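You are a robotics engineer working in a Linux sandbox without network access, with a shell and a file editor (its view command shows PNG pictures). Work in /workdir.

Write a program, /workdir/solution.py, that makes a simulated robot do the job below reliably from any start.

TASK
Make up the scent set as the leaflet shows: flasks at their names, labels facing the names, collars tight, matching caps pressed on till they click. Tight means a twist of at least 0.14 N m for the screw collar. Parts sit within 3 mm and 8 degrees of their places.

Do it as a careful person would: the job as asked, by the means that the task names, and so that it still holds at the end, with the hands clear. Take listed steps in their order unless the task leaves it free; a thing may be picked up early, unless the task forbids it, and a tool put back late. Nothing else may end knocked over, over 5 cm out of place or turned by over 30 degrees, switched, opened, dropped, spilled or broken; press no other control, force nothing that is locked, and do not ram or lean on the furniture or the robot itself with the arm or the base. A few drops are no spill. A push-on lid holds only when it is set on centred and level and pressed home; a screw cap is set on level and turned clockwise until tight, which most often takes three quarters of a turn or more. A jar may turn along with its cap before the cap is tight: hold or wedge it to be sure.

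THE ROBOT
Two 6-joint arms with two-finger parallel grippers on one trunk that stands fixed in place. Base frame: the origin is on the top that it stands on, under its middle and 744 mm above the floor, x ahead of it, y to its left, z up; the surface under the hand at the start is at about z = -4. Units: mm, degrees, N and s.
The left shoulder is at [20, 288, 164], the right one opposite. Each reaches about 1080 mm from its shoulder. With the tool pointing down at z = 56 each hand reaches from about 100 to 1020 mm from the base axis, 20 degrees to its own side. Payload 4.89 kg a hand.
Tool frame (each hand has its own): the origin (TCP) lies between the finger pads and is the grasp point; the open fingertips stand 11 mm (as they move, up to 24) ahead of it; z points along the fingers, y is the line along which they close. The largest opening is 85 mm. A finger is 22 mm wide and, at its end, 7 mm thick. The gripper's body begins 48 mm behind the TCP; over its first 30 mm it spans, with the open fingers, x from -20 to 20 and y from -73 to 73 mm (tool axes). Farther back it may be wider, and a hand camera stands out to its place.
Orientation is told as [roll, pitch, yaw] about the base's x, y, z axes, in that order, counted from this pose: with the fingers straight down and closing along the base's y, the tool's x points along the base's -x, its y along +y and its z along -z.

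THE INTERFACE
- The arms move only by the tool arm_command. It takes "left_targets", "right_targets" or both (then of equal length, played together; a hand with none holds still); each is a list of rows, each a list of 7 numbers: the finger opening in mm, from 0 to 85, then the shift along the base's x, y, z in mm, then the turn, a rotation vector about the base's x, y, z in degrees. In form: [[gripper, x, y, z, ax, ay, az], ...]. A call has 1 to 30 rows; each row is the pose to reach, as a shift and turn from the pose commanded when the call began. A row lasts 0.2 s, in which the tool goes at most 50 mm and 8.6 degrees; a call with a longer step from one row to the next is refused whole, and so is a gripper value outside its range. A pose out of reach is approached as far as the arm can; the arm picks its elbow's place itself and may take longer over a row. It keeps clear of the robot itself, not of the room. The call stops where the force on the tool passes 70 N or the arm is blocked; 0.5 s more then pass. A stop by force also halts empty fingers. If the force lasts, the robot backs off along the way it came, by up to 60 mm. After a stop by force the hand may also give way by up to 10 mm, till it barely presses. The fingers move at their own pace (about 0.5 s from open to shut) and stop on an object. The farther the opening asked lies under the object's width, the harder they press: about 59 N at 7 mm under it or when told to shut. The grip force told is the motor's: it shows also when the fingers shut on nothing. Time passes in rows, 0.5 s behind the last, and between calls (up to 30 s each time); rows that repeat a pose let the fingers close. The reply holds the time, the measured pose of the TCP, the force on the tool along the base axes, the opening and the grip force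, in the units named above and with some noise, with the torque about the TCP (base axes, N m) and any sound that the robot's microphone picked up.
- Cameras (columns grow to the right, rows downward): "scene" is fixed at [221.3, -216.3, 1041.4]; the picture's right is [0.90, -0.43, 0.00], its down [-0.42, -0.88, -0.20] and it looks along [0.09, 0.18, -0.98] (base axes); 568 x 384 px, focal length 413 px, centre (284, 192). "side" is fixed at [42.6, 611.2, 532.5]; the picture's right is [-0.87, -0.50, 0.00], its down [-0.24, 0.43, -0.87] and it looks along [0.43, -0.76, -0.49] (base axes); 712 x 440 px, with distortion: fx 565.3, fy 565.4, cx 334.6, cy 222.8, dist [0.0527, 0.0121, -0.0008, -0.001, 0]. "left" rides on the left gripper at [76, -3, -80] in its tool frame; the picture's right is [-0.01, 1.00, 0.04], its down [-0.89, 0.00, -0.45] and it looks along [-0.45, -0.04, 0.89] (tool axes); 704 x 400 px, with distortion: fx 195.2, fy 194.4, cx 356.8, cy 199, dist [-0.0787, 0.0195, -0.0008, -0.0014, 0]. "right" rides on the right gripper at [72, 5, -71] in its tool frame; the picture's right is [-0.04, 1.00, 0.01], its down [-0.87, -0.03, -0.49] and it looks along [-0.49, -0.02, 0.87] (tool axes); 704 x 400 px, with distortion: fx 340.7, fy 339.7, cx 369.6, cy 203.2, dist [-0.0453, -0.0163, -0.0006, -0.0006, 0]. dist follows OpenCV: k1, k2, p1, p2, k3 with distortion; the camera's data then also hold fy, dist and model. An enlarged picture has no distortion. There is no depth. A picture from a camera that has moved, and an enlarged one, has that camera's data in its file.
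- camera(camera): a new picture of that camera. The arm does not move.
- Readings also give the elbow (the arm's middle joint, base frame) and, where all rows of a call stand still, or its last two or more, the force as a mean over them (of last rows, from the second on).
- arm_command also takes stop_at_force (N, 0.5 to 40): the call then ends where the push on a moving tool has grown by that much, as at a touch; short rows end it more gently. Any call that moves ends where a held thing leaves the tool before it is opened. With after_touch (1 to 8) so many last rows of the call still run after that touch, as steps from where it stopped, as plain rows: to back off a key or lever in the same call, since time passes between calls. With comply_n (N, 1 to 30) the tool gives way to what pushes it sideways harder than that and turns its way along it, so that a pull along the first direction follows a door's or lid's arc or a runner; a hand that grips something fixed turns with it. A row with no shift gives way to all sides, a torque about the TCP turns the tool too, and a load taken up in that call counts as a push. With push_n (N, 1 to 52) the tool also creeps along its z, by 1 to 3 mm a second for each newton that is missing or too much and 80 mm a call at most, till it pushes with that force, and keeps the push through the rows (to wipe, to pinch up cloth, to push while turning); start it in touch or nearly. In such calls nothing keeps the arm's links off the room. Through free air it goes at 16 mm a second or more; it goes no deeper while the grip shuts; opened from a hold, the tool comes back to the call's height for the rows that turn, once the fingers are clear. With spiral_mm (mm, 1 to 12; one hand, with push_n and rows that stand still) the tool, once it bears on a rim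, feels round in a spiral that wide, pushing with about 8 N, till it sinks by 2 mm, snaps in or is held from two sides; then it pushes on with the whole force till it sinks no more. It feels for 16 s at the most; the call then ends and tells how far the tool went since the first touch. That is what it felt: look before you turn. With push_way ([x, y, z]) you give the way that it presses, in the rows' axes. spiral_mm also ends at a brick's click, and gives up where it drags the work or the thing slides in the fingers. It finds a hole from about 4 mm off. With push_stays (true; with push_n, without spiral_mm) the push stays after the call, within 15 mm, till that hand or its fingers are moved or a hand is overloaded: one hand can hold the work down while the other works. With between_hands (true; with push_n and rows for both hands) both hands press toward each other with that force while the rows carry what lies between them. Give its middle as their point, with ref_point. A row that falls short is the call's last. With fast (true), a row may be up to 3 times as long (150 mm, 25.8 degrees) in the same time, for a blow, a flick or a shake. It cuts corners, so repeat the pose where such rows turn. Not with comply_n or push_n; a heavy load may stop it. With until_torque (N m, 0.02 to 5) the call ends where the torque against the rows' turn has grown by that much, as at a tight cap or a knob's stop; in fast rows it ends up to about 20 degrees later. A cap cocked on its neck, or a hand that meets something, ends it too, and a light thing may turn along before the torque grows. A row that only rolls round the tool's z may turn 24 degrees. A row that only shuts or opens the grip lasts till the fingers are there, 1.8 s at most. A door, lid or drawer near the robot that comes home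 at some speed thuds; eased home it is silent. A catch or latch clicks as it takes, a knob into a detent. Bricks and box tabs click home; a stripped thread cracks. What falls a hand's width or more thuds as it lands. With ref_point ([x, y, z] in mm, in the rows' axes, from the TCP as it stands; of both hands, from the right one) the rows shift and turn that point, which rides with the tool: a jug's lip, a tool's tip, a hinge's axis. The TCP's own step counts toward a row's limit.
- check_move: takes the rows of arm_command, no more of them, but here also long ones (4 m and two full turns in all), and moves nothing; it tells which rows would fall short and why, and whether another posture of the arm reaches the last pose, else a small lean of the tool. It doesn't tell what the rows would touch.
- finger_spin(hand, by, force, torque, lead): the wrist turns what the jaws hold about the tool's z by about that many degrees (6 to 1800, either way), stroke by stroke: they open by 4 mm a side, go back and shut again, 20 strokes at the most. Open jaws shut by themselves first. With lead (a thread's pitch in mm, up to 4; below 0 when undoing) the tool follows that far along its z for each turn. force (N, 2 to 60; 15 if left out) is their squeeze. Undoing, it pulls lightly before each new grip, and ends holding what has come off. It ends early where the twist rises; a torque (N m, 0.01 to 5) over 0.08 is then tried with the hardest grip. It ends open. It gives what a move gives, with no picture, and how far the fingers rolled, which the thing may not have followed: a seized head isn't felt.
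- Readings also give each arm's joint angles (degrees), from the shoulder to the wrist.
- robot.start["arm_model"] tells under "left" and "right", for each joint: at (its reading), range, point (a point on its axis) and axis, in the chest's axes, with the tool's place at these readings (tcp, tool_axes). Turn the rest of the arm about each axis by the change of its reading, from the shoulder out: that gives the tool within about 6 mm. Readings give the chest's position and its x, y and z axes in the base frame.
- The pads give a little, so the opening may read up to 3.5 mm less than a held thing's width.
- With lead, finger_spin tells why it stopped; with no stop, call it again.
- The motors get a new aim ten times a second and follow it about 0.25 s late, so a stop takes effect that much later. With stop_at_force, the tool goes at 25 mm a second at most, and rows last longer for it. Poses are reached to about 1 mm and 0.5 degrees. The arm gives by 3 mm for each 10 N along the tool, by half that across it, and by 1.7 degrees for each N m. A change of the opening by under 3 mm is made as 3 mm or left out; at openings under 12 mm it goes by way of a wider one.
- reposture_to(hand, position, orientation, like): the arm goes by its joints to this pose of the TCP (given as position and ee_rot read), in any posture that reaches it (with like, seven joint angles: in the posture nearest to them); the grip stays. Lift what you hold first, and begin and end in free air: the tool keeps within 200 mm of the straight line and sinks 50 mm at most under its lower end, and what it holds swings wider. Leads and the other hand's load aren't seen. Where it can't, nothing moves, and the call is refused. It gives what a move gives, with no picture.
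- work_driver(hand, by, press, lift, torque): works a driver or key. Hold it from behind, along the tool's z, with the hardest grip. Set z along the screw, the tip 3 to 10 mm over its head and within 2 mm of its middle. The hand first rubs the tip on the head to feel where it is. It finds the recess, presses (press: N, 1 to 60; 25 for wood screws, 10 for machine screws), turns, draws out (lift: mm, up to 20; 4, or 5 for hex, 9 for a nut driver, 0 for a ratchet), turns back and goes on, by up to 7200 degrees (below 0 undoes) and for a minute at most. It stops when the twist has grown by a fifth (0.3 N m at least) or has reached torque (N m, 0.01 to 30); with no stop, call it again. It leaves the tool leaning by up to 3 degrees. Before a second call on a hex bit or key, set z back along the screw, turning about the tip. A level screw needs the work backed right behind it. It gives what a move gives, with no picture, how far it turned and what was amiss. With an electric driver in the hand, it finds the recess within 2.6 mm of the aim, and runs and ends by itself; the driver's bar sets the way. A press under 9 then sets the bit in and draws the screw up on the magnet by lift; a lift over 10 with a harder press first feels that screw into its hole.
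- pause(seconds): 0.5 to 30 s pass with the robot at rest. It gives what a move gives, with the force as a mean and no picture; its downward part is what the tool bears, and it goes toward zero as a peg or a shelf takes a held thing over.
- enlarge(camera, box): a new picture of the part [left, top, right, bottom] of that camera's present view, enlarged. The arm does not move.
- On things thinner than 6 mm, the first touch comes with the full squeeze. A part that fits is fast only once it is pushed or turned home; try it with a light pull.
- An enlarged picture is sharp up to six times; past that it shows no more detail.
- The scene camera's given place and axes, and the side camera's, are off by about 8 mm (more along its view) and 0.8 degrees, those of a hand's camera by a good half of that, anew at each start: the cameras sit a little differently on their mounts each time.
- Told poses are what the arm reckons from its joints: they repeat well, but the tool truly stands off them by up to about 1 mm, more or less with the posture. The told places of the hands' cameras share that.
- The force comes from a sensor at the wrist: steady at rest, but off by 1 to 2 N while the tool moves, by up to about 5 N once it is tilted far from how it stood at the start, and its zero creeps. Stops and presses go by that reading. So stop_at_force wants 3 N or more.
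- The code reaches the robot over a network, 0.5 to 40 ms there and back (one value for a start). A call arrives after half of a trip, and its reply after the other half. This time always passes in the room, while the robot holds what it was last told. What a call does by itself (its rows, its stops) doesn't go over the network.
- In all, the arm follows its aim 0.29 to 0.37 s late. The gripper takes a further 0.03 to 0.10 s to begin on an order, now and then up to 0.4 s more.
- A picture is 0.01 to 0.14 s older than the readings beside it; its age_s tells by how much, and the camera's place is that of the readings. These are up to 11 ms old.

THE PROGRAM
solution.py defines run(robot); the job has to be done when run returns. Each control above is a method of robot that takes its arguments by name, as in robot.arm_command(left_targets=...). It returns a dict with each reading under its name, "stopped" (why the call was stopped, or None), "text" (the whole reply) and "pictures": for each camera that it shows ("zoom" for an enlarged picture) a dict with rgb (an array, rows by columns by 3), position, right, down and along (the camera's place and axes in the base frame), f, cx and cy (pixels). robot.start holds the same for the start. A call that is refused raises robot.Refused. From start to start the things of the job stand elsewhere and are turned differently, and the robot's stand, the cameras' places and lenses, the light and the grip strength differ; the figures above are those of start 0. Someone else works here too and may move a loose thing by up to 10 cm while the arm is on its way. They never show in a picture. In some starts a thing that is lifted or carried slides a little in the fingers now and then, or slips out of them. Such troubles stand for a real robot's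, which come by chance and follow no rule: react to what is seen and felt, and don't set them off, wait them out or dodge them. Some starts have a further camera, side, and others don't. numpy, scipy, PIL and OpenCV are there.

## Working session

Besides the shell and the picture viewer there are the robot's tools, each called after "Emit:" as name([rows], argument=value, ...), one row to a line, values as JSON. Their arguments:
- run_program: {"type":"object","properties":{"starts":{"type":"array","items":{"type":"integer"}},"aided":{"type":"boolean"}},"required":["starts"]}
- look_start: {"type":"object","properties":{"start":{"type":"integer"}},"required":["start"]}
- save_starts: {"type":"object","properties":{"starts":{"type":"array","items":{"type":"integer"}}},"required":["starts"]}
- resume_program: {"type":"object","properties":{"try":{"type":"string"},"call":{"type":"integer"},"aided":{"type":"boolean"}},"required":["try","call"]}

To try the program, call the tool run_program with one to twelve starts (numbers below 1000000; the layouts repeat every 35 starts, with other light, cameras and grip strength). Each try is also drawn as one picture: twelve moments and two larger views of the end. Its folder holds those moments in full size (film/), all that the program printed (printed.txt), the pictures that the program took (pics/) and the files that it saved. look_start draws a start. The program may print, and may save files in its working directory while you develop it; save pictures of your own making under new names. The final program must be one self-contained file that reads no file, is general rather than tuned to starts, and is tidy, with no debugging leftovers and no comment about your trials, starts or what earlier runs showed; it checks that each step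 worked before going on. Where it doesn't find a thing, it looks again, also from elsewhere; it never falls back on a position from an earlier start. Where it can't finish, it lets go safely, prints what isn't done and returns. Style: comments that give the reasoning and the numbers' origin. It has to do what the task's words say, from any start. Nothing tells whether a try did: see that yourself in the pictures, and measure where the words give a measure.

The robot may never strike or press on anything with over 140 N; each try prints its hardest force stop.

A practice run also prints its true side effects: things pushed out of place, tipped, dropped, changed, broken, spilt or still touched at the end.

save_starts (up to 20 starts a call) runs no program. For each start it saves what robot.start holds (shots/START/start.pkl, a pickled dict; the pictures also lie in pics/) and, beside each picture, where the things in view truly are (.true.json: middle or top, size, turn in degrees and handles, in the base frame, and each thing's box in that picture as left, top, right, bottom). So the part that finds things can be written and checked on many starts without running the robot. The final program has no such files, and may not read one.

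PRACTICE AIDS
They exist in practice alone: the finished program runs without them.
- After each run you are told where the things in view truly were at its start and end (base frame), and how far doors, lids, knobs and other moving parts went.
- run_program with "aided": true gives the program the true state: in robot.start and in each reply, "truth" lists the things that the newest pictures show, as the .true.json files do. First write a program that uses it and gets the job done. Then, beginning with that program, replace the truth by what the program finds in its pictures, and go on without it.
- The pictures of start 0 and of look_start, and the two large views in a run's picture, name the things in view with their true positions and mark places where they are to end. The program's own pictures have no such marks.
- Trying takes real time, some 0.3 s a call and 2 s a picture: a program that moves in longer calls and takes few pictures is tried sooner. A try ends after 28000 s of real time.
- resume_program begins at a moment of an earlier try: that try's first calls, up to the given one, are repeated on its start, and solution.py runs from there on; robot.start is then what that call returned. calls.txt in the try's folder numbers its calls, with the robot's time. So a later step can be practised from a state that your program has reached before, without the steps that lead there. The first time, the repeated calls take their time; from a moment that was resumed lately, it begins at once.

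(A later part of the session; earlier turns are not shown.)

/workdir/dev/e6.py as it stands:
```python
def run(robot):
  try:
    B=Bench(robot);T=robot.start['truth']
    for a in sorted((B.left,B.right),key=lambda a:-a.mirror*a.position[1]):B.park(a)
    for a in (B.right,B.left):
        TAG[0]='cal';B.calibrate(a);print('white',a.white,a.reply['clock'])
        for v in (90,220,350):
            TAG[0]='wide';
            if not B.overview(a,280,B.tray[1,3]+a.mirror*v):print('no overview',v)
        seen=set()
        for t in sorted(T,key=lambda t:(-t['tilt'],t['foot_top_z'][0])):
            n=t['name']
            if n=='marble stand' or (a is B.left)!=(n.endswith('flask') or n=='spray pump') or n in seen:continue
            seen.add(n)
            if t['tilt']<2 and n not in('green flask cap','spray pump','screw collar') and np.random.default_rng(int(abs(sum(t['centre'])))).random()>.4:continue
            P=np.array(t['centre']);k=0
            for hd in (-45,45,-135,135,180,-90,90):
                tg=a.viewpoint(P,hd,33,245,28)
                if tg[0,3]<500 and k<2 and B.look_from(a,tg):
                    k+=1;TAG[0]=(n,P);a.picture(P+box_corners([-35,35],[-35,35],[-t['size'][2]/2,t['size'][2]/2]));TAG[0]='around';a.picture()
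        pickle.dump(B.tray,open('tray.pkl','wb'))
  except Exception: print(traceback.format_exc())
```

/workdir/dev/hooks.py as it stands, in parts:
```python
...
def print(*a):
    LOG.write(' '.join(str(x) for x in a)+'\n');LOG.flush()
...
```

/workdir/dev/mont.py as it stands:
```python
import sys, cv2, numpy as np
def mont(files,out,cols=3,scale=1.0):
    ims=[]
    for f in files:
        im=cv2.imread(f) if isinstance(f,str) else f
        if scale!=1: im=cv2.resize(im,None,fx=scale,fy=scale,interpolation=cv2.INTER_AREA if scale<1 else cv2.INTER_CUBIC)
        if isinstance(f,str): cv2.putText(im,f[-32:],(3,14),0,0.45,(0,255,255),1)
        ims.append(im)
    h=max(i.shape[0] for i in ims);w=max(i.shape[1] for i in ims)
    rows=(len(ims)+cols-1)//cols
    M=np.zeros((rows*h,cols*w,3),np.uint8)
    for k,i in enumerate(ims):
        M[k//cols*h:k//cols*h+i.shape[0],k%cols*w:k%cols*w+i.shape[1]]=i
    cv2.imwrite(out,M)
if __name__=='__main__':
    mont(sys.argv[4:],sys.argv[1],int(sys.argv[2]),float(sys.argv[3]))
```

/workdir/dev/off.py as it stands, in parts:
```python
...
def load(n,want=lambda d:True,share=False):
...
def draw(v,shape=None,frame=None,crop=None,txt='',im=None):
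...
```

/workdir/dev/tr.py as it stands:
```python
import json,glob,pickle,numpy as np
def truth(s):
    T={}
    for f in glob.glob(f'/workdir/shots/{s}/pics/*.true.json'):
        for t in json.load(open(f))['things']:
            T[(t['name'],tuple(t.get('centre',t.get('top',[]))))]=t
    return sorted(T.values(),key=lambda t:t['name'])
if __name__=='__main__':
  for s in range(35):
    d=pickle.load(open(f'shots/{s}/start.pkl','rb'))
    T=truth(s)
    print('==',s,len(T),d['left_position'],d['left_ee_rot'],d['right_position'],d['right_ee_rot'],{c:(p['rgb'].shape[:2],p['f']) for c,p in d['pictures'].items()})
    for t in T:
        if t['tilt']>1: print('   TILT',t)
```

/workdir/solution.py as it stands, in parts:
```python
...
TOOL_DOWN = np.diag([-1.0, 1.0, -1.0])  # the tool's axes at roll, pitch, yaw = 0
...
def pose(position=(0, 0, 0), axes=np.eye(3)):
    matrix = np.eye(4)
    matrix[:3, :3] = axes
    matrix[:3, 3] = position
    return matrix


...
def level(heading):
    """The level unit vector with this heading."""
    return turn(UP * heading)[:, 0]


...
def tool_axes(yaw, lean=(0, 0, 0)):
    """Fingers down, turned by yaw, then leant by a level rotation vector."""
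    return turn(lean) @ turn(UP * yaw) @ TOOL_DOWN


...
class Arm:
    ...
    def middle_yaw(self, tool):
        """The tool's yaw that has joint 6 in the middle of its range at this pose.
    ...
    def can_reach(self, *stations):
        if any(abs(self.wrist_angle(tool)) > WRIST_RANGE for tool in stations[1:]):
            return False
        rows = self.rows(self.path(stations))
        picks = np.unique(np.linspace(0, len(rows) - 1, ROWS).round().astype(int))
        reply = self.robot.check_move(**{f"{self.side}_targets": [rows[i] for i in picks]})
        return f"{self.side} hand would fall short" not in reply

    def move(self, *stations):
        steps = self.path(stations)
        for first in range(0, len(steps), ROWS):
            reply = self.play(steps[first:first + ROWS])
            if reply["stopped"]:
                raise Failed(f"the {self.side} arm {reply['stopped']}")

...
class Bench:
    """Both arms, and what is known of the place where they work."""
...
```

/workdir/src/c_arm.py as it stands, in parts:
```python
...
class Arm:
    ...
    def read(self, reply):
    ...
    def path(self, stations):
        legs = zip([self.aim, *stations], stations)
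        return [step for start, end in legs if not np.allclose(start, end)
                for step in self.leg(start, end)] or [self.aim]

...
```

View /workdir/dev/m1.png

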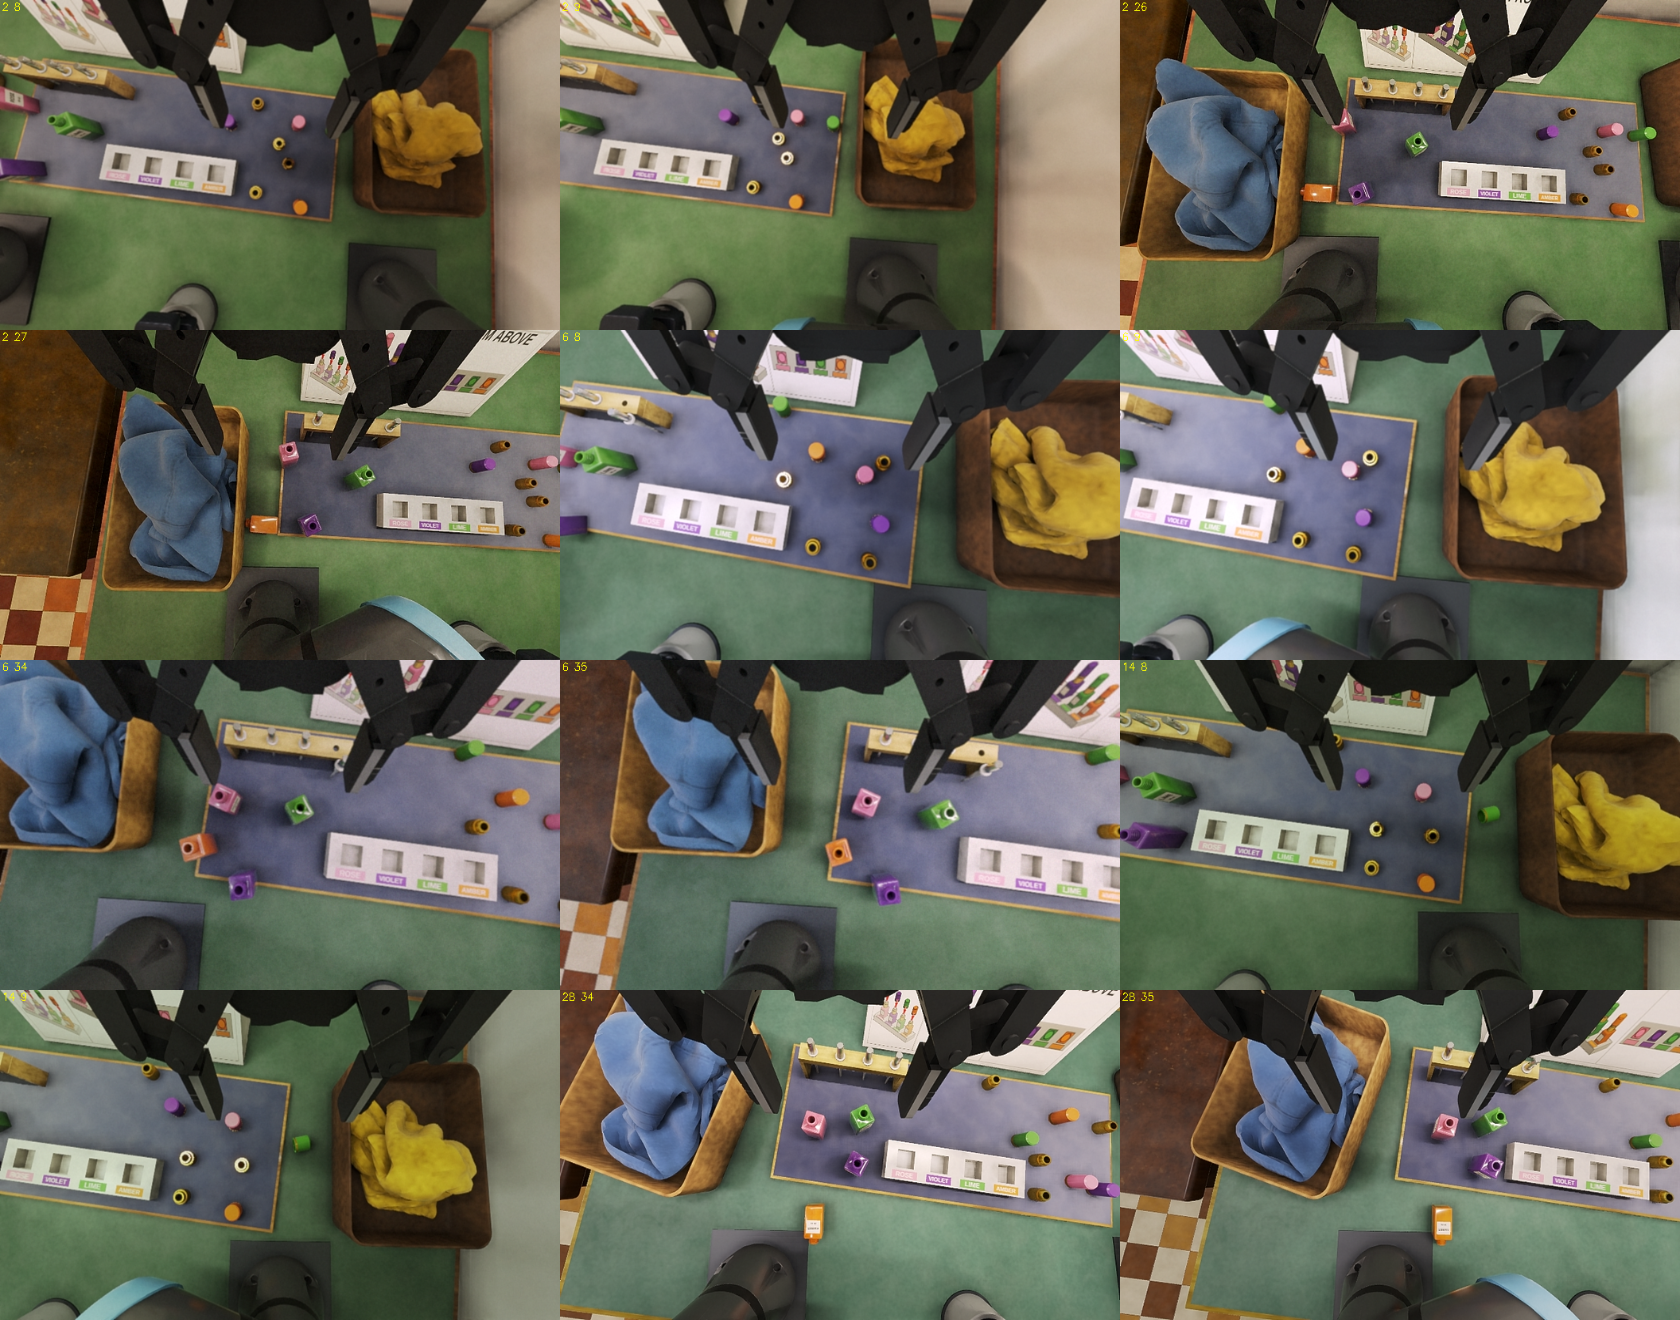

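```bash
cd /workdir && cat > dev/c5.py <<'E'
exec(open('/workdir/dev/off.py').read())
ims=[]
for s in (2,6,10,14,17,22,28):
    V=load((9,s),lambda d:isinstance(d['tag'],tuple))
    for v in V:
        t=[t for t in truth(s) if np.allclose(t['centre'],v.tag[1],atol=1.1)][0]
        if t['tilt']>2 or t['name'] in('spray pump',) or (s in(2,22) and t['name'] in ('green flask cap','screw collar')):
            im=draw(v);k=min(280/im.shape[1],240/im.shape[0]);im=cv2.resize(im,None,fx=k,fy=k,interpolation=cv2.INTER_AREA);cv2.putText(im,'%d %d'%(s,v.n),(2,12),0,.42,(0,255,255),1)
            ims.append(im)
    print(s,[(t['name'],t['centre'],t['tilt'],t['foot_top_z']) for t in truth(s) if t['name']=='spray pump' or t['tilt']>2])
mont(ims,'dev/m1.png',6)
E
python dev/c5.py
```

```text
2 [('amber flask', [248.0, 449.0, 12.0], 90, [-4.0, 28.0]), ('spray pump', [439.0, 347.0, 50.0], 0, [10.0, 89.0]), ('spray pump', [437.0, 300.0, 50.0], 0, [10.0, 89.0]), ('spray pump', [436.0, 253.0, 50.0], 0, [10.0, 89.0]), ('spray pump', [434.0, 206.0, 50.0], 0, [10.0, 89.0])]
6 [('spray pump', [428.0, 264.0, 53.0], 0, [11.0, 94.0]), ('spray pump', [425.0, 214.0, 53.0], 0, [11.0, 94.0]), ('spray pump', [421.0, 165.0, 53.0], 0, [11.0, 94.0]), ('spray pump', [393.0, 107.0, 49.0], 0, [7.0, 90.0])]
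10 [('spray pump', [446.0, 217.0, 50.0], 3, [11.0, 89.0]), ('spray pump', [445.0, 144.0, 50.0], 0, [11.0, 89.0]), ('spray pump', [447.0, 98.0, 50.0], 0, [11.0, 89.0]), ('spray pump', [454.0, 25.0, 50.0], 3, [10.0, 89.0])]
14 [('green flask cap', [339.0, -459.0, 12.0], 90, [-7.0, 31.0]), ('spray pump', [477.0, 223.0, 54.0], 0, [13.0, 95.0]), ('spray pump', [472.0, 174.0, 54.0], 0, [13.0, 95.0]), ('spray pump', [466.0, 126.0, 54.0], 0, [13.0, 95.0]), ('spray pump', [460.0, 77.0, 54.0], 0, [13.0, 95.0])]
17 [('spray pump', [404.0, 109.0, 46.0], 0, [5.0, 87.0]), ('spray pump', [410.0, 60.0, 46.0], 0, [5.0, 87.0]), ('spray pump', [415.0, 12.0, 46.0], 0, [5.0, 87.0]), ('spray pump', [431.0, -64.0, 46.0], 3, [5.0, 88.0])]
22 [('green flask cap', [400.0, -391.0, 4.0], 90, [-12.0, 20.0]), ('spray pump', [415.0, 287.0, 45.0], 0, [5.0, 85.0]), ('spray pump', [419.0, 240.0, 45.0], 0, [5.0, 85.0]), ('spray pump', [423.0, 192.0, 45.0], 0, [5.0, 85.0]), ('spray pump', [427.0, 145.0, 45.0], 0, [5.0, 85.0])]
28 [('amber flask', [180.0, 310.0, 15.0], 90, [-1.0, 32.0]), ('spray pump', [476.0, 318.0, 54.0], 0, [14.0, 95.0]), ('spray pump', [470.0, 269.0, 54.0], 0, [14.0, 95.0]), ('spray pump', [465.0, 221.0, 54.0], 0, [14.0, 95.0]), ('spray pump', [459.0, 172.0, 54.0], 0, [14.0, 95.0])]
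```

View /workdir/dev/m1.png

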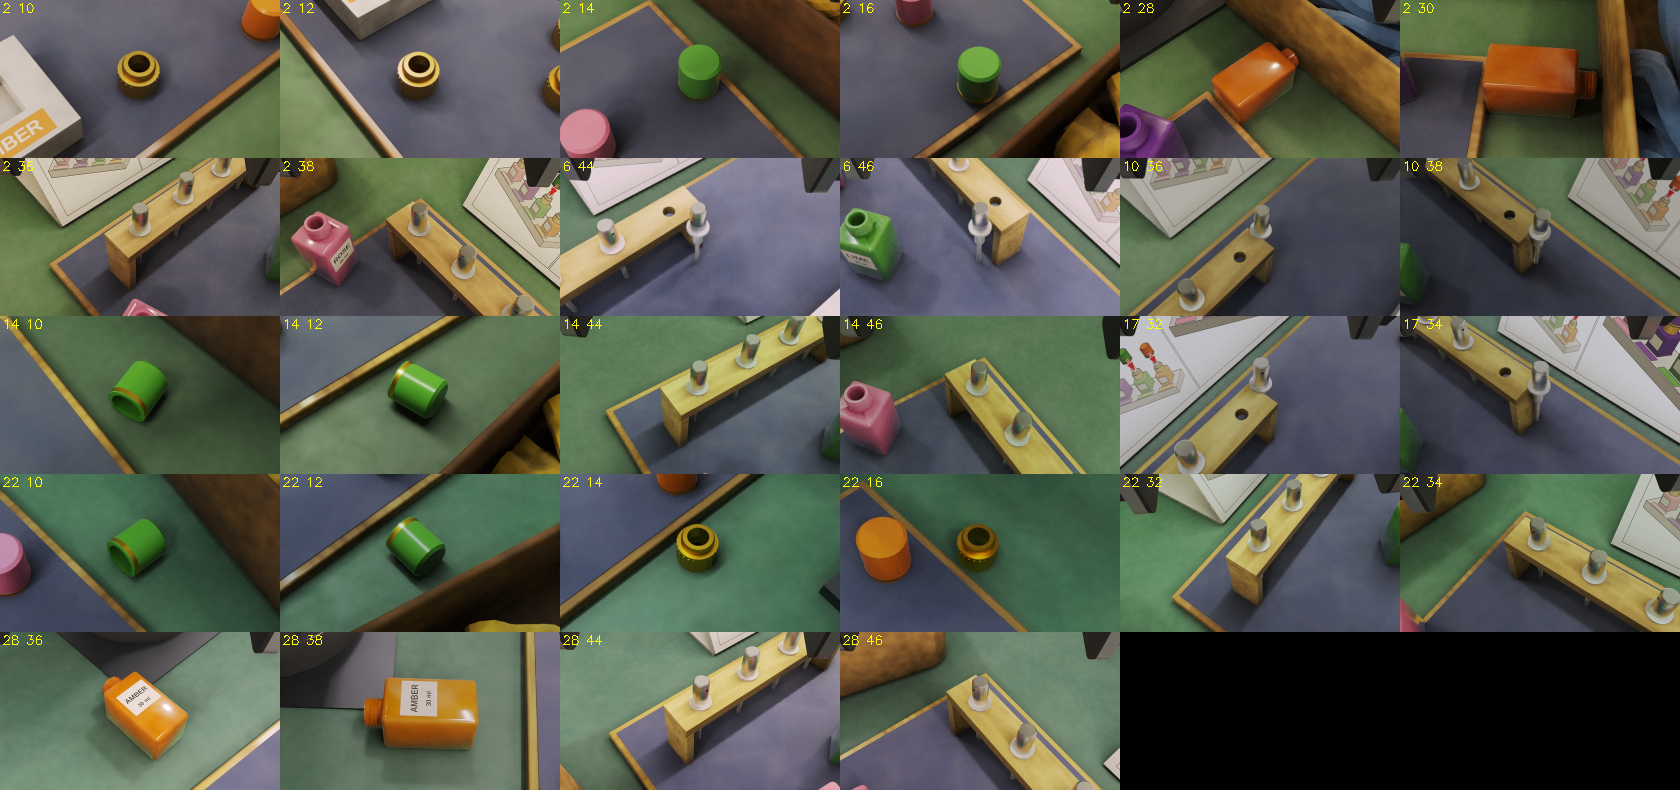

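```bash
cd /workdir && python - <<'E'
import sys;sys.path.insert(0,'dev')
from tr import truth
import numpy as np
R=[]
for s in range(35):
    t=[t for t in truth(s) if t['name']=='marble stand'][0]
    R.append((t['centre'][1],t['centre'][0],t.get('turn',t.get('yaw')),s))
print(t)
print(sorted(R))
E
```

```text
Traceback (most recent call last):
  File "<stdin>", line 6, in <module>
IndexError: list index out of range
```

Emit:
save_starts(starts=[37,49])

```text
shots/37: start.pkl, pics/000_scene.true.json, pics/000_right.true.json, pics/000_left.true.json, pics/000_side.true.json
shots/49: start.pkl, pics/000_scene.true.json, pics/000_right.true.json, pics/000_left.true.json, pics/000_side.true.json
```

```bash
cd /workdir && python - <<'E'
import sys,json;sys.path.insert(0,'dev')
from tr import truth
for a,b in((2,37),(14,49)):
    A,B=truth(a),truth(b)
    k=lambda t:(t['name'],t['centre'])
    print(sum(x['centre']==y['centre'] and x['size']==y['size'] for x,y in zip(sorted(A,key=k),sorted(B,key=k))),len(A),len(B))
print(A[0],B[0])
d=json.load(open('shots/2/pics/000_scene.true.json'));print({k:(v if k!='things' else len(v)) for k,v in d.items()})
E
cat dev/t2.py | head -30
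```

```text
15 16 16
14 16 16
{'name': 'amber flask', 'centre': [230.0, 305.0, 33.0], 'size': [33.0, 33.0, 68.0], 'yaw': 73.0, 'tilt': 0, 'foot_top_z': [-1.0, 67.0]} {'name': 'amber flask', 'centre': [220.0, 303.0, 33.0], 'size': [33.0, 33.0, 68.0], 'yaw': 59.0, 'tilt': 0, 'foot_top_z': [-1.0, 67.0]}
{'time_s': 0.0, 'things': 16}
from tr import *
import collections
A=collections.defaultdict(list)
for s in range(35):
    T=truth(s)
    o=f'{s:2d} '
    for n in ['rose flask','violet flask','lime flask','amber flask']:
        t=[t for t in T if t['name']==n][0]
        o+='%4d,%4d,%3d y%4d|'%(*t['centre'][:2],t['foot_top_z'][0],t['yaw'])
    P=sorted([t for t in T if t['name']=='spray pump'],key=lambda t:t['centre'][1])
    o+=' P '+' '.join('%d,%d,%d'%(*t['centre'][:2],t['foot_top_z'][0]) for t in (P[0],P[-1]))
    o+=' sz %s %s %s %s'%tuple([int(v) for v in [t for t in T if t['name']==n][0]['size'][1:]] for n in ['rose flask','spray pump','screw collar','pink flask cap'])
    print(o)
    for t in T: A[t['name']].append(t['centre'])
    # min distances
for n,v in A.items():
    v=np.array(v);print(n,v.min(0),v.max(0))
for s in range(35):
    T=truth(s)
    C=np.array([t['centre'][:2] for t in T]);D=np.linalg.norm(C[:,None]-C[None],axis=2)+np.eye(len(T))*999
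    r=[]
    for i in range(len(T)):
        for j in range(i):
            if D[i,j]<48 and not (T[i]['name']==T[j]['name']=='spray pump'): r.append((T[i]['name'],T[j]['name'],int(D[i,j])))
    if r: print(s,r)
for s in (6,10):
    for t in truth(s):
        if t['name']=='spray pump':print(s,t)
```

```bash
cd /workdir && python - <<'E'
import sys,json;sys.path.insert(0,'dev')
from tr import truth
for a,b in((2,37),(14,49)):
    A,B=truth(a),truth(b)
    k=lambda t:(t['name'],t['centre'])
    for x,y in zip(sorted(A,key=k),sorted(B,key=k)):
        if x!=y: print(a,x,'\n',b,y)
E
python dev/t2.py | head -35 | cut -c1-110
```

```text
2 {'name': 'amber flask', 'centre': [248.0, 449.0, 12.0], 'size': [32.0, 32.0, 66.0], 'yaw': 177.0, 'tilt': 90, 'foot_top_z': [-4.0, 28.0], 'box': [375, -20, 429, 7]} 
 37 {'name': 'amber flask', 'centre': [242.0, 453.0, 12.0], 'size': [32.0, 32.0, 66.0], 'yaw': -164.0, 'tilt': 90, 'foot_top_z': [-4.0, 28.0]}
2 {'name': 'green flask cap', 'centre': [391.0, -267.0, 21.0], 'size': [26.0, 26.0, 28.0], 'yaw': 101.0, 'tilt': 0, 'foot_top_z': [7.0, 35.0], 'box': [-112, 72, -24, 101]} 
 37 {'name': 'green flask cap', 'centre': [391.0, -267.0, 21.0], 'size': [26.0, 26.0, 28.0], 'yaw': 101.0, 'tilt': 0, 'foot_top_z': [7.0, 35.0]}
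2 {'name': 'lime flask', 'centre': [344.0, 252.0, 40.0], 'size': [32.0, 32.0, 66.0], 'yaw': -57.0, 'tilt': 0, 'foot_top_z': [7.0, 73.0], 'box': [237, 43, 282, 83]} 
 37 {'name': 'lime flask', 'centre': [344.0, 252.0, 40.0], 'size': [32.0, 32.0, 66.0], 'yaw': -57.0, 'tilt': 0, 'foot_top_z': [7.0, 73.0], 'box': [152, -11, 216, 28]}
2 {'name': 'pink flask cap', 'centre': [397.0, -191.0, 21.0], 'size': [26.0, 26.0, 28.0], 'yaw': 171.0, 'tilt': 0, 'foot_top_z': [7.0, 35.0], 'box': [-26, 87, 35, 109]} 
 37 {'name': 'pink flask cap', 'centre': [397.0, -191.0, 21.0], 'size': [26.0, 26.0, 28.0], 'yaw': 171.0, 'tilt': 0, 'foot_top_z': [7.0, 35.0]}
2 {'name': 'purple flask cap', 'centre': [385.0, -43.0, 21.0], 'size': [26.0, 26.0, 28.0], 'yaw': -148.0, 'tilt': 0, 'foot_top_z': [7.0, 35.0], 'box': [79, 87, 117, 106]} 
 37 {'name': 'purple flask cap', 'centre': [385.0, -43.0, 21.0], 'size': [26.0, 26.0, 28.0], 'yaw': -148.0, 'tilt': 0, 'foot_top_z': [7.0, 35.0], 'box': [-4, 39, 34, 64]}
2 {'name': 'rose flask', 'centre': [383.0, 398.0, 40.0], 'size': [32.0, 32.0, 66.0], 'yaw': 17.0, 'tilt': 0, 'foot_top_z': [7.0, 73.0], 'box': [347, 78, 374, 108]} 
 37 {'name': 'rose flask', 'centre': [383.0, 398.0, 40.0], 'size': [32.0, 32.0, 66.0], 'yaw': 17.0, 'tilt': 0, 'foot_top_z': [7.0, 73.0], 'box': [279, 4, 323, 52]}
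2 {'name': 'screw collar', 'centre': [248.0, -113.0, 17.0], 'size': [24.0, 23.0, 20.0], 'yaw': -92.0, 'tilt': 0, 'foot_top_z': [7.0, 27.0], 'box': [-99, -71, -11, -19]} 
 37 {'name': 'screw collar', 'centre': [248.0, -113.0, 17.0], 'size': [24.0, 23.0, 20.0], 'yaw': -92.0, 'tilt': 0, 'foot_top_z': [7.0, 27.0]}
2 {'name': 'screw collar', 'centre': [312.0, -176.0, 17.0], 'size': [24.0, 23.0, 20.0], 'yaw': -92.0, 'tilt': 0, 'foot_top_z': [7.0, 27.0], 'box': [-85, 4, -11, 43]} 
 37 {'name': 'screw collar', 'centre': [312.0, -176.0, 17.0], 'size': [24.0, 23.0, 20.0], 'yaw': -92.0, 'tilt': 0, 'foot_top_z': [7.0, 27.0]}
2 {'name': 'screw collar', 'centre': [350.0, -153.0, 17.0], 'size': [24.0, 23.0, 20.0], 'yaw': -24.0, 'tilt': 0, 'foot_top_z': [7.0, 27.0], 'box': [-16, 52, 35, 78]} 
 37 {'name': 'screw collar', 'centre': [350.0, -153.0, 17.0], 'size': [24.0, 23.0, 20.0], 'yaw': -24.0, 'tilt': 0, 'foot_top_z': [7.0, 27.0]}
2 {'name': 'screw collar', 'centre': [432.0, -99.0, 17.0], 'size': [24.0, 23.0, 20.0], 'yaw': -159.0, 'tilt': 0, 'foot_top_z': [7.0, 27.0], 'box': [72, 117, 101, 133]} 
 37 {'name': 'screw collar', 'centre': [432.0, -99.0, 17.0], 'size': [24.0, 23.0, 20.0], 'yaw': -159.0, 'tilt': 0, 'foot_top_z': [7.0, 27.0], 'box': [-3, 80, 18, 98]}
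2 {'name': 'spray pump', 'centre': [434.0, 206.0, 50.0], 'size': [17.0, 17.0, 79.0], 'yaw': 110.0, 'tilt': 0, 'foot_top_z': [10.0, 89.0], 'box': [220, 125, 238, 137]} 
 37 {'name': 'spray pump', 'centre': [434.0, 206.0, 50.0], 'size': [17.0, 17.0, 79.0], 'yaw': 110.0, 'tilt': 0, 'foot_top_z': [10.0, 89.0], 'box': [132, 71, 161, 87]}
2 {'name': 'spray pump', 'centre': [436.0, 253.0, 50.0], 'size': [17.0, 17.0, 79.0], 'yaw': -92.0, 'tilt': 0, 'foot_top_z': [10.0, 89.0], 'box': [252, 126, 268, 139]} 
 37 {'name': 'spray pump', 'centre': [436.0, 253.0, 50.0], 'size': [17.0, 17.0, 79.0], 'yaw': -92.0, 'tilt': 0, 'foot_top_z': [10.0, 89.0], 'box': [169, 70, 195, 86]}
2 {'name': 'spray pump', 'centre': [437.0, 300.0, 50.0], 'size': [17.0, 17.0, 79.0], 'yaw': -106.0, 'tilt': 0, 'foot_top_z': [10.0, 89.0], 'box': [285, 127, 299, 140]} 
 37 {'name': 'spray pump', 'centre': [437.0, 300.0, 50.0], 'size': [17.0, 17.0, 79.0], 'yaw': -106.0, 'tilt': 0, 'foot_top_z': [10.0, 89.0], 'box': [207, 70, 230, 85]}
2 {'name': 'spray pump', 'centre': [439.0, 347.0, 50.0], 'size': [17.0, 17.0, 79.0], 'yaw': 103.0, 'tilt': 0, 'foot_top_z': [10.0, 89.0], 'box': [319, 129, 331, 142]} 
 37 {'name': 'spray pump', 'centre': [439.0, 347.0, 50.0], 'size': [17.0, 17.0, 79.0], 'yaw': 103.0, 'tilt': 0, 'foot_top_z': [10.0, 89.0], 'box': [247, 69, 267, 85]}
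2 {'name': 'violet flask', 'centre': [252.0, 354.0, 40.0], 'size': [32.0, 32.0, 66.0], 'yaw': -66.0, 'tilt': 0, 'foot_top_z': [7.0, 73.0], 'box': [315, -20, 347, 10]} 
 37 {'name': 'violet flask', 'centre': [252.0, 354.0, 40.0], 'size': [32.0, 32.0, 66.0], 'yaw': -66.0, 'tilt': 0, 'foot_top_z': [7.0, 73.0]}
14 {'name': 'amber flask', 'centre': [230.0, 305.0, 33.0], 'size': [33.0, 33.0, 68.0], 'yaw': 73.0, 'tilt': 0, 'foot_top_z': [-1.0, 67.0]} 
 49 {'name': 'amber flask', 'centre': [220.0, 303.0, 33.0], 'size': [33.0, 33.0, 68.0], 'yaw': 59.0, 'tilt': 0, 'foot_top_z': [-1.0, 67.0]}
14 {'name': 'green flask cap', 'centre': [339.0, -459.0, 12.0], 'size': [27.0, 27.0, 29.0], 'yaw': 13.0, 'tilt': 90, 'foot_top_z': [-7.0, 31.0], 'box': [-91, -53, -10, -18]} 
 49 {'name': 'green flask cap', 'centre': [365.0, -450.0, 12.0], 'size': [27.0, 27.0, 29.0], 'yaw': 14.0, 'tilt': 90, 'foot_top_z': [-5.0, 28.0]}
14 {'name': 'lime flask', 'centre': [371.0, 132.0, 43.0], 'size': [33.0, 33.0, 68.0], 'yaw': -62.0, 'tilt': 0, 'foot_top_z': [9.0, 78.0], 'box': [364, 9, 395, 57]} 
 49 {'name': 'lime flask', 'centre': [371.0, 132.0, 43.0], 'size': [33.0, 33.0, 68.0], 'yaw': -62.0, 'tilt': 0, 'foot_top_z': [9.0, 78.0], 'box': [308, 19, 343, 60]}
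14 {'name': 'pink flask cap', 'centre': [375.0, -329.0, 24.0], 'size': [27.0, 27.0, 29.0], 'yaw': 78.0, 'tilt': 0, 'foot_top_z': [9.0, 39.0], 'box': [46, -6, 106, 35]} 
 49 {'name': 'pink flask cap', 'centre': [375.0, -329.0, 24.0], 'size': [27.0, 27.0, 29.0], 'yaw': 78.0, 'tilt': 0, 'foot_top_z': [9.0, 39.0], 'box': [-32, -5, 40, 36]}
14 {'name': 'purple flask cap', 'centre': [400.0, -217.0, 24.0], 'size': [27.0, 27.0, 29.0], 'yaw': 65.0, 'tilt': 0, 'foot_top_z': [9.0, 39.0], 'box': [145, 34, 180, 61]} 
 49 {'name': 'purple flask cap', 'centre': [400.0, -217.0, 24.0], 'size': [27.0, 27.0, 29.0], 'yaw': 65.0, 'tilt': 0, 'foot_top_z': [9.0, 39.0], 'box': [86, 39, 125, 65]}
14 {'name': 'rose flask', 'centre': [403.0, 269.0, 43.0], 'size': [33.0, 33.0, 68.0], 'yaw': -151.0, 'tilt': 0, 'foot_top_z': [9.0, 78.0], 'box': [445, 47, 489, 87]} 
 49 {'name': 'rose flask', 'centre': [403.0, 269.0, 43.0], 'size': [33.0, 33.0, 68.0], 'yaw': -151.0, 'tilt': 0, 'foot_top_z': [9.0, 78.0], 'box': [401, 53, 436, 89]}
14 {'name': 'screw collar', 'centre': [471.0, -161.0, 20.0], 'size': [25.0, 24.0, 21.0], 'yaw': -145.0, 'tilt': 0, 'foot_top_z': [9.0, 30.0], 'box': [199, 90, 221, 107]} 
 49 {'name': 'screw collar', 'centre': [471.0, -161.0, 20.0], 'size': [25.0, 24.0, 21.0], 'yaw': -145.0, 'tilt': 0, 'foot_top_z': [9.0, 30.0], 'box': [146, 95, 169, 111]}
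14 {'name': 'spray pump', 'centre': [460.0, 77.0, 54.0], 'size': [18.0, 18.0, 82.0], 'yaw': 13.0, 'tilt': 0, 'foot_top_z': [13.0, 95.0], 'box': [329, 91, 342, 104]} 
 49 {'name': 'spray pump', 'centre': [460.0, 77.0, 54.0], 'size': [18.0, 18.0, 82.0], 'yaw': 13.0, 'tilt': 0, 'foot_top_z': [13.0, 95.0], 'box': [275, 97, 290, 111]}
14 {'name': 'spray pump', 'centre': [466.0, 126.0, 54.0], 'size': [18.0, 18.0, 82.0], 'yaw': 90.0, 'tilt': 0, 'foot_top_z': [13.0, 95.0], 'box': [362, 98, 374, 111]} 
 49 {'name': 'spray pump', 'centre': [466.0, 126.0, 54.0], 'size': [18.0, 18.0, 82.0], 'yaw': 90.0, 'tilt': 0, 'foot_top_z': [13.0, 95.0], 'box': [309, 104, 323, 116]}
14 {'name': 'spray pump', 'centre': [472.0, 174.0, 54.0], 'size': [18.0, 18.0, 82.0], 'yaw': 147.0, 'tilt': 0, 'foot_top_z': [13.0, 95.0], 'box': [394, 105, 407, 118]} 
 49 {'name': 'spray pump', 'centre': [472.0, 174.0, 54.0], 'size': [18.0, 18.0, 82.0], 'yaw': 147.0, 'tilt': 0, 'foot_top_z': [13.0, 95.0], 'box': [344, 110, 356, 123]}
14 {'name': 'spray pump', 'centre': [477.0, 223.0, 54.0], 'size': [18.0, 18.0, 82.0], 'yaw': 141.0, 'tilt': 0, 'foot_top_z': [13.0, 95.0], 'box': [425, 112, 441, 125]} 
 49 {'name': 'spray pump', 'centre': [477.0, 223.0, 54.0], 'size': [18.0, 18.0, 82.0], 'yaw': 141.0, 'tilt': 0, 'foot_top_z': [13.0, 95.0], 'box': [377, 117, 389, 129]}
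14 {'name': 'violet flask', 'centre': [291.0, 142.0, 43.0], 'size': [33.0, 33.0, 68.0], 'yaw': -117.0, 'tilt': 0, 'foot_top_z': [9.0, 78.0]} 
 49 {'name': 'violet flask', 'centre': [291.0, 142.0, 43.0], 'size': [33.0, 33.0, 68.0], 'yaw': -117.0, 'tilt': 0, 'foot_top_z': [9.0, 78.0], 'box': [328, -9, 346, 0]}
 0  338, 209,  7 y-140| 276,  59,  7 y-111| 357,  57,  7 y -56| 184, 140, -4 y 101| P 451,11,11 454,157,11 sz 
 1  355, 376, -6 y -82| 273, 196,  4 y-111| 351, 194,  4 y -56| 197, 353, -6 y  82| P 442,150,8 445,292,8 sz [
 2  383, 398,  7 y  17| 252, 354,  7 y -66| 344, 252,  7 y -57| 248, 449, -4 y 177| P 434,206,10 439,347,10 sz
 3  301, 202, 10 y  35| 267, 103, 10 y-112| 349, 100, 10 y -57| 249, 223, 10 y 136| P 443,52,14 449,199,14 sz 
 4  347, 304, -9 y -23| 258,  98,  1 y-109| 337,  99,  1 y -54| 281, 215,  1 y -82| P 429,58,5 427,200,5 sz [3
 5  296, 163, -6 y 114| 249,  98,  4 y 174| 344, -26,  4 y -57| 225, 140,  4 y  20| P 434,-73,8 441,70,8 sz [3
 6  336, 287,  7 y -21| 209, 248,  7 y -80| 325, 167,  7 y -59| 260, 325,  7 y -69| P 393,107,7 428,264,11 sz 
 7  246, 395,  7 y -97| 268, 289,  7 y-112| 350, 286,  7 y -57| 313, 430,  7 y-108| P 445,239,11 450,387,11 sz
 8  317, 258,  5 y-111| 220, 135,  5 y-110| 302, 135,  5 y -55| 236, 239,  5 y  46| P 397,92,9 396,239,9 sz [3
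 9  379, 218,  2 y  17| 254, 134,  2 y-117| 336, 124,  2 y -62| 191, 230, -9 y  95| P 426,69,6 443,216,6 sz [3
10  343, 240,  8 y 131| 281,  88,  8 y-108| 357,  90,  8 y -53| 292, 172,  8 y -73| P 454,25,10 446,217,11 sz 
11  281, 424,  5 y 172| 251, 297,  5 y-104| 332, 305,  5 y -49| 220, 439,  5 y -91| P 430,271,9 415,417,9 sz [
12  298, 349,  3 y -32| 265, 202,  3 y-106| 347, 208,  3 y -51| 156, 293, -8 y  61| P 445,171,7 434,317,7 sz [
13  351, 340,  2 y 110| 275, 288,  2 y -47| 347, 193,  2 y -52| 229, 314,  2 y-115| P 443,155,6 435,299,6 sz [
14  403, 269,  9 y-151| 291, 142,  9 y-117| 371, 132,  9 y -62| 230, 305, -1 y  73| P 460,77,13 477,223,13 sz 
15  278, 269,  6 y-160| 282, 137,  6 y-115| 358, 131,  6 y -60| 378, 257,  6 y 109| P 444,82,9 456,220,9 sz [3
16  313, 484,  0 y 140| 243, 287, 10 y-106| 322, 292, 10 y -51| 215, 391, 10 y  50| P 417,256,14 406,399,14 sz
17  199, 108,  2 y 174| 242, -13,  2 y-103| 322,  -4,  2 y -48| 263, 118,  2 y -85| P 431,-64,5 404,109,5 sz [
18  326, 204,  1 y  47| 241,  41,  1 y-109| 322,  43,  1 y -54| 152, 170, -9 y 177| P 418,0,5 415,147,5 sz [33
19  282, 316,  9 y   9| 258, 190,  9 y-107| 340, 193,  9 y -52| 208, 299,  9 y 112| P 437,153,13 431,301,13 sz
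20  325, 291,  5 y 177| 239, 162,  5 y-106| 318, 168,  5 y -51| 226, 288,  5 y-133| P 414,131,9 404,275,9 sz [
21  309, 243, -1 y 149| 164, 108, -1 y -79| 348,  42,  9 y -48| 215, 178,  9 y-169| P 443,11,13 427,150,13 sz 
22  299, 332,  1 y-121| 220, 275,  1 y 142| 331, 180,  1 y -50| 173, 320, -9 y 110| P 427,145,5 415,287,5 sz [
23  308, 219,  6 y  55| 238,  67,  6 y-108| 319,  69,  6 y -53| 197, 212,  6 y-144| P 415,28,10 411,175,10 sz 
24  393, 207,  8 y  23| 295,  95,  8 y-114| 373,  90,  8 y -59| 258, 196,  8 y-119| P 461,41,12 470,182,12 sz 
25  368, 374, -9 y-114| 271, 189,  1 y-116| 348, 180,  1 y -61| 244, 300,  1 y 176| P 433,129,5 448,268,5 sz [
26  334, 216,  6 y-109| 275,  77,  6 y-114| 353,  72,  6 y -59| 203, 218, -4 y -67| P 441,23,10 451,164,10 sz 
27  307, 491, -7 y -57| 239, 301,  3 y-105| 315, 309,  3 y -50| 187, 384,  3 y-126| P 408,275,6 396,413,6 sz [
28  357, 313, 10 y 165| 290, 236, 10 y-116| 370, 227, 10 y -61| 180, 310, -1 y  90| P 459,172,14 476,318,14 sz
29  348, 207,  4 y 128| 283,  51,  4 y-116| 363,  42,  4 y -61| 226, 182, -7 y-115| P 452,-12,8 468,133,8 sz [
30  342, 264,  7 y  94| 283, 164,  7 y-114| 361, 159,  7 y -59| 191, 313, -4 y -29| P 449,111,10 458,252,10 sz
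31  264, 503, -6 y-173| 157, 379, -6 y -69| 334, 310,  4 y -50| 214, 407,  4 y  22| P 430,275,8 419,419,8 sz [
32  372, 422, -1 y -10| 273, 232, 10 y-116| 354, 223, 10 y -61| 259, 374, 10 y-140| P 444,169,14 460,316,14 sz
33  249, 450,  7 y  81| 280, 309,  7 y-109| 358, 311,  7 y -54| 390, 471,  7 y -90| P 452,271,11 448,413,11 sz
34  319, 270, 10 y -63| 198, 196, -1 y  83| 354, 118, 10 y -56| 273, 234, 10 y -90| P 449,71,13 453,219,13 sz 
```

```bash
cd /workdir && cat > dev/e7.py <<'E'
def run(robot):
  try:
    B=Bench(robot);L,R=B.left,B.right
    R.move(pose([300,0,200],tool_axes(0)))
    for p in ((470,560),(470,640),(400,700),(300,740),(150,760),(60,720)):
        t=pose([*p,215],TOOL_DOWN);t=pose([*p,215],tool_axes(L.middle_yaw(t)))
        L.move(t);print('park',p,L.joints)
        for x in (235,265):
            o=''
            for y in (200,230,260,290,320):
                o+=' %d:'%y
                for yaw in (-90,0,90,170):
                    o+='+' if R.can_reach(pose([x,y,200],tool_axes(yaw)),pose([x,y,60],tool_axes(yaw))) else '-'
            print(x,o)
    o=''
    for r in (205,212,219,226):
      for z in (90,105):
        o+=' %d,%d:'%(r,z)
        for yaw in (-90,-45,0,45,90):
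            p=R.foot+level(30)*r
            o+='+' if R.can_reach(pose([*p[:2],200],tool_axes(yaw)),pose([*p[:2],z],tool_axes(yaw))) else '-'
    print(o)
  except Exception: print(traceback.format_exc())
E
cat src/*.py dev/hooks.py dev/e7.py > solution.py
```

```text
(no output)
```

Emit:
run_program(starts=[27], aided=true)

```text
start 27: the program ran to its end; ended at 12 s after 287 calls; force stops 0; side effects: none; picture: runs/011_start27/film.png
truly, at the start (base frame, mm): rose flask middle [307.0, 491.0, 25.0], turned -57.0 degrees; spray pump middle [396.0, 413.0, 45.0], turned -85.0 degrees; violet flask middle [239.0, 301.0, 35.0], turned -105.0 degrees; spray pump middle [400.0, 367.0, 45.0], turned 102.0 degrees; lime flask middle [315.0, 309.0, 35.0], turned -50.0 degrees; spray pump middle [404.0, 321.0, 45.0], turned -85.0 degrees; amber flask middle [187.0, 384.0, 35.0], turned -126.0 degrees; spray pump middle [408.0, 275.0, 45.0], turned -85.0 degrees; screw collar middle [267.0, -58.0, 13.0], turned -85.0 degrees; pink flask cap middle [394.0, 68.0, 17.0], turned -47.0 degrees; screw collar middle [215.0, -163.0, 3.0], turned -164.0 degrees; purple flask cap middle [473.0, -47.0, 17.0], turned -29.0 degrees; screw collar middle [332.0, -52.0, 13.0], turned -85.0 degrees; green flask cap middle [403.0, -208.0, 17.0], turned -177.0 degrees; screw collar middle [337.0, -112.0, 13.0], turned -85.0 degrees; orange flask cap middle [402.0, -105.0, 17.0], turned 15.0 degrees
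truly, at the end (base frame, mm): rose flask middle [307.0, 491.0, 25.0], turned -57.0 degrees; spray pump middle [396.0, 413.0, 45.0], turned -85.0 degrees; violet flask middle [239.0, 301.0, 35.0], turned -105.0 degrees; spray pump middle [400.0, 367.0, 45.0], turned 102.0 degrees; lime flask middle [315.0, 309.0, 35.0], turned -50.0 degrees; spray pump middle [404.0, 321.0, 45.0], turned -85.0 degrees; amber flask middle [187.0, 384.0, 35.0], turned -126.0 degrees; spray pump middle [408.0, 275.0, 45.0], turned -85.0 degrees; screw collar middle [267.0, -58.0, 13.0], turned -85.0 degrees; pink flask cap middle [394.0, 68.0, 17.0], turned -47.0 degrees; screw collar middle [215.0, -163.0, 3.0], turned -164.0 degrees; purple flask cap middle [473.0, -47.0, 17.0], turned -29.0 degrees; screw collar middle [332.0, -52.0, 13.0], turned -85.0 degrees; green flask cap middle [403.0, -208.0, 17.0], turned -177.0 degrees; screw collar middle [337.0, -112.0, 13.0], turned -85.0 degrees; orange flask cap middle [402.0, -105.0, 17.0], turned 15.0 degrees
```

```bash
cd /workdir && cat runs/*_start27/log.txt
```

```text
park (470, 560) [-36.9  -7.8   0.  116.7 108.7  90.1  -0.2]
235  200:-+++ 230:---- 260:---- 290:---- 320:----
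265  200:++++ 230:---+ 260:---- 290:---- 320:----
park (470, 640) [-45.1  -3.1   0.  112.6 109.2  89.9  -0.3]
235  200:--++ 230:---- 260:---- 290:---- 320:----
265  200:++++ 230:---+ 260:---- 290:---- 320:----
park (400, 700) [-57.2  -6.9   0.  116.2 109.5  90.   -0.2]
235  200:--++ 230:---- 260:---- 290:---- 320:----
265  200:++++ 230:-+++ 260:---- 290:---- 320:----
park (300, 740) [-72.9 -13.1   0.  121.  107.8  89.8  -0.5]
235  200:---- 230:---- 260:---- 290:---- 320:----
265  200:++++ 230:---- 260:---- 290:---- 320:----
park (150, 760) [-97.5 -21.1   0.  126.4 105.5  90.   -0.2]
235  200:---- 230:---- 260:---- 290:---- 320:----
265  200:---- 230:---- 260:---- 290:---- 320:----
park (60, 720) [-116.5  -30.7    0.   131.4  100.7   89.9   -0.3]
235  200:---- 230:---- 260:---- 290:---- 320:----
265  200:---- 230:---- 260:---- 290:---- 320:----
 205,90:---+- 205,105:-+-+- 212,90:-+-+- 212,105:-+-+- 219,90:++-++ 219,105:+++++ 226,90:+++++ 226,105:+++++
```

```bash
cd /workdir && python dev/mont.py dev/m1.png 4 0.6 shots/{31,17,11,27}/pics/000_side.png shots/{31,17,11,27}/pics/000_scene.png shots/{19,21,8,16}/pics/000_side.png shots/{8,15,16,29}/pics/000_scene.png; python - <<'E'
import json
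for s in (31,17,11,27,19,21,8,16):
    for c in('scene','side'):
        d=json.load(open(f'/workdir/shots/{s}/pics/000_{c}.json'));print(s,c,d['position'],d['along'],end=' | ')
    print()
E
```

```text
31 scene [298.3, -38.0, 1057.2] [-0.0327, 0.1982, -0.9796] | 31 side [-133.2, -450.4, 713.6] [0.5034, 0.5717, -0.6478] | 
17 scene [345.4, -566.2, 1362.7] [-0.0738, 0.2769, -0.9581] | 17 side [-37.1, 440.6, 824.2] [0.3081, -0.5944, -0.7428] | 
11 scene [84.6, 198.8, 1100.8] [0.2303, -0.0577, -0.9714] | 11 side [186.5, 934.5, 660.3] [0.1171, -0.7619, -0.637] | 
27 scene [60.5, -104.1, 990.8] [0.2983, 0.2612, -0.918] | 27 side [-23.3, 780.0, 688.8] [0.3547, -0.6162, -0.7032] | 
19 scene [68.1, 22.2, 1061.4] [0.2843, 0.0122, -0.9587] | 19 side [389.9, -543.5, 934.4] [-0.1387, 0.5167, -0.8449] | 
21 scene [70.2, 20.1, 1008.0] [0.2916, -0.0596, -0.9547] | 21 side [269.3, -732.7, 771.2] [0.1254, 0.6865, -0.7163] | 
8 scene [-95.6, -14.4, 833.2] [0.4217, -0.0946, -0.9018] | 8 side [257.8, 730.6, 689.7] [0.204, -0.7877, -0.5814] | 
16 scene [-91.5, 16.2, 837.1] [0.4697, 0.111, -0.8758] | 16 side [186.8, 873.4, 777.9] [0.2388, -0.698, -0.6752] | 
```

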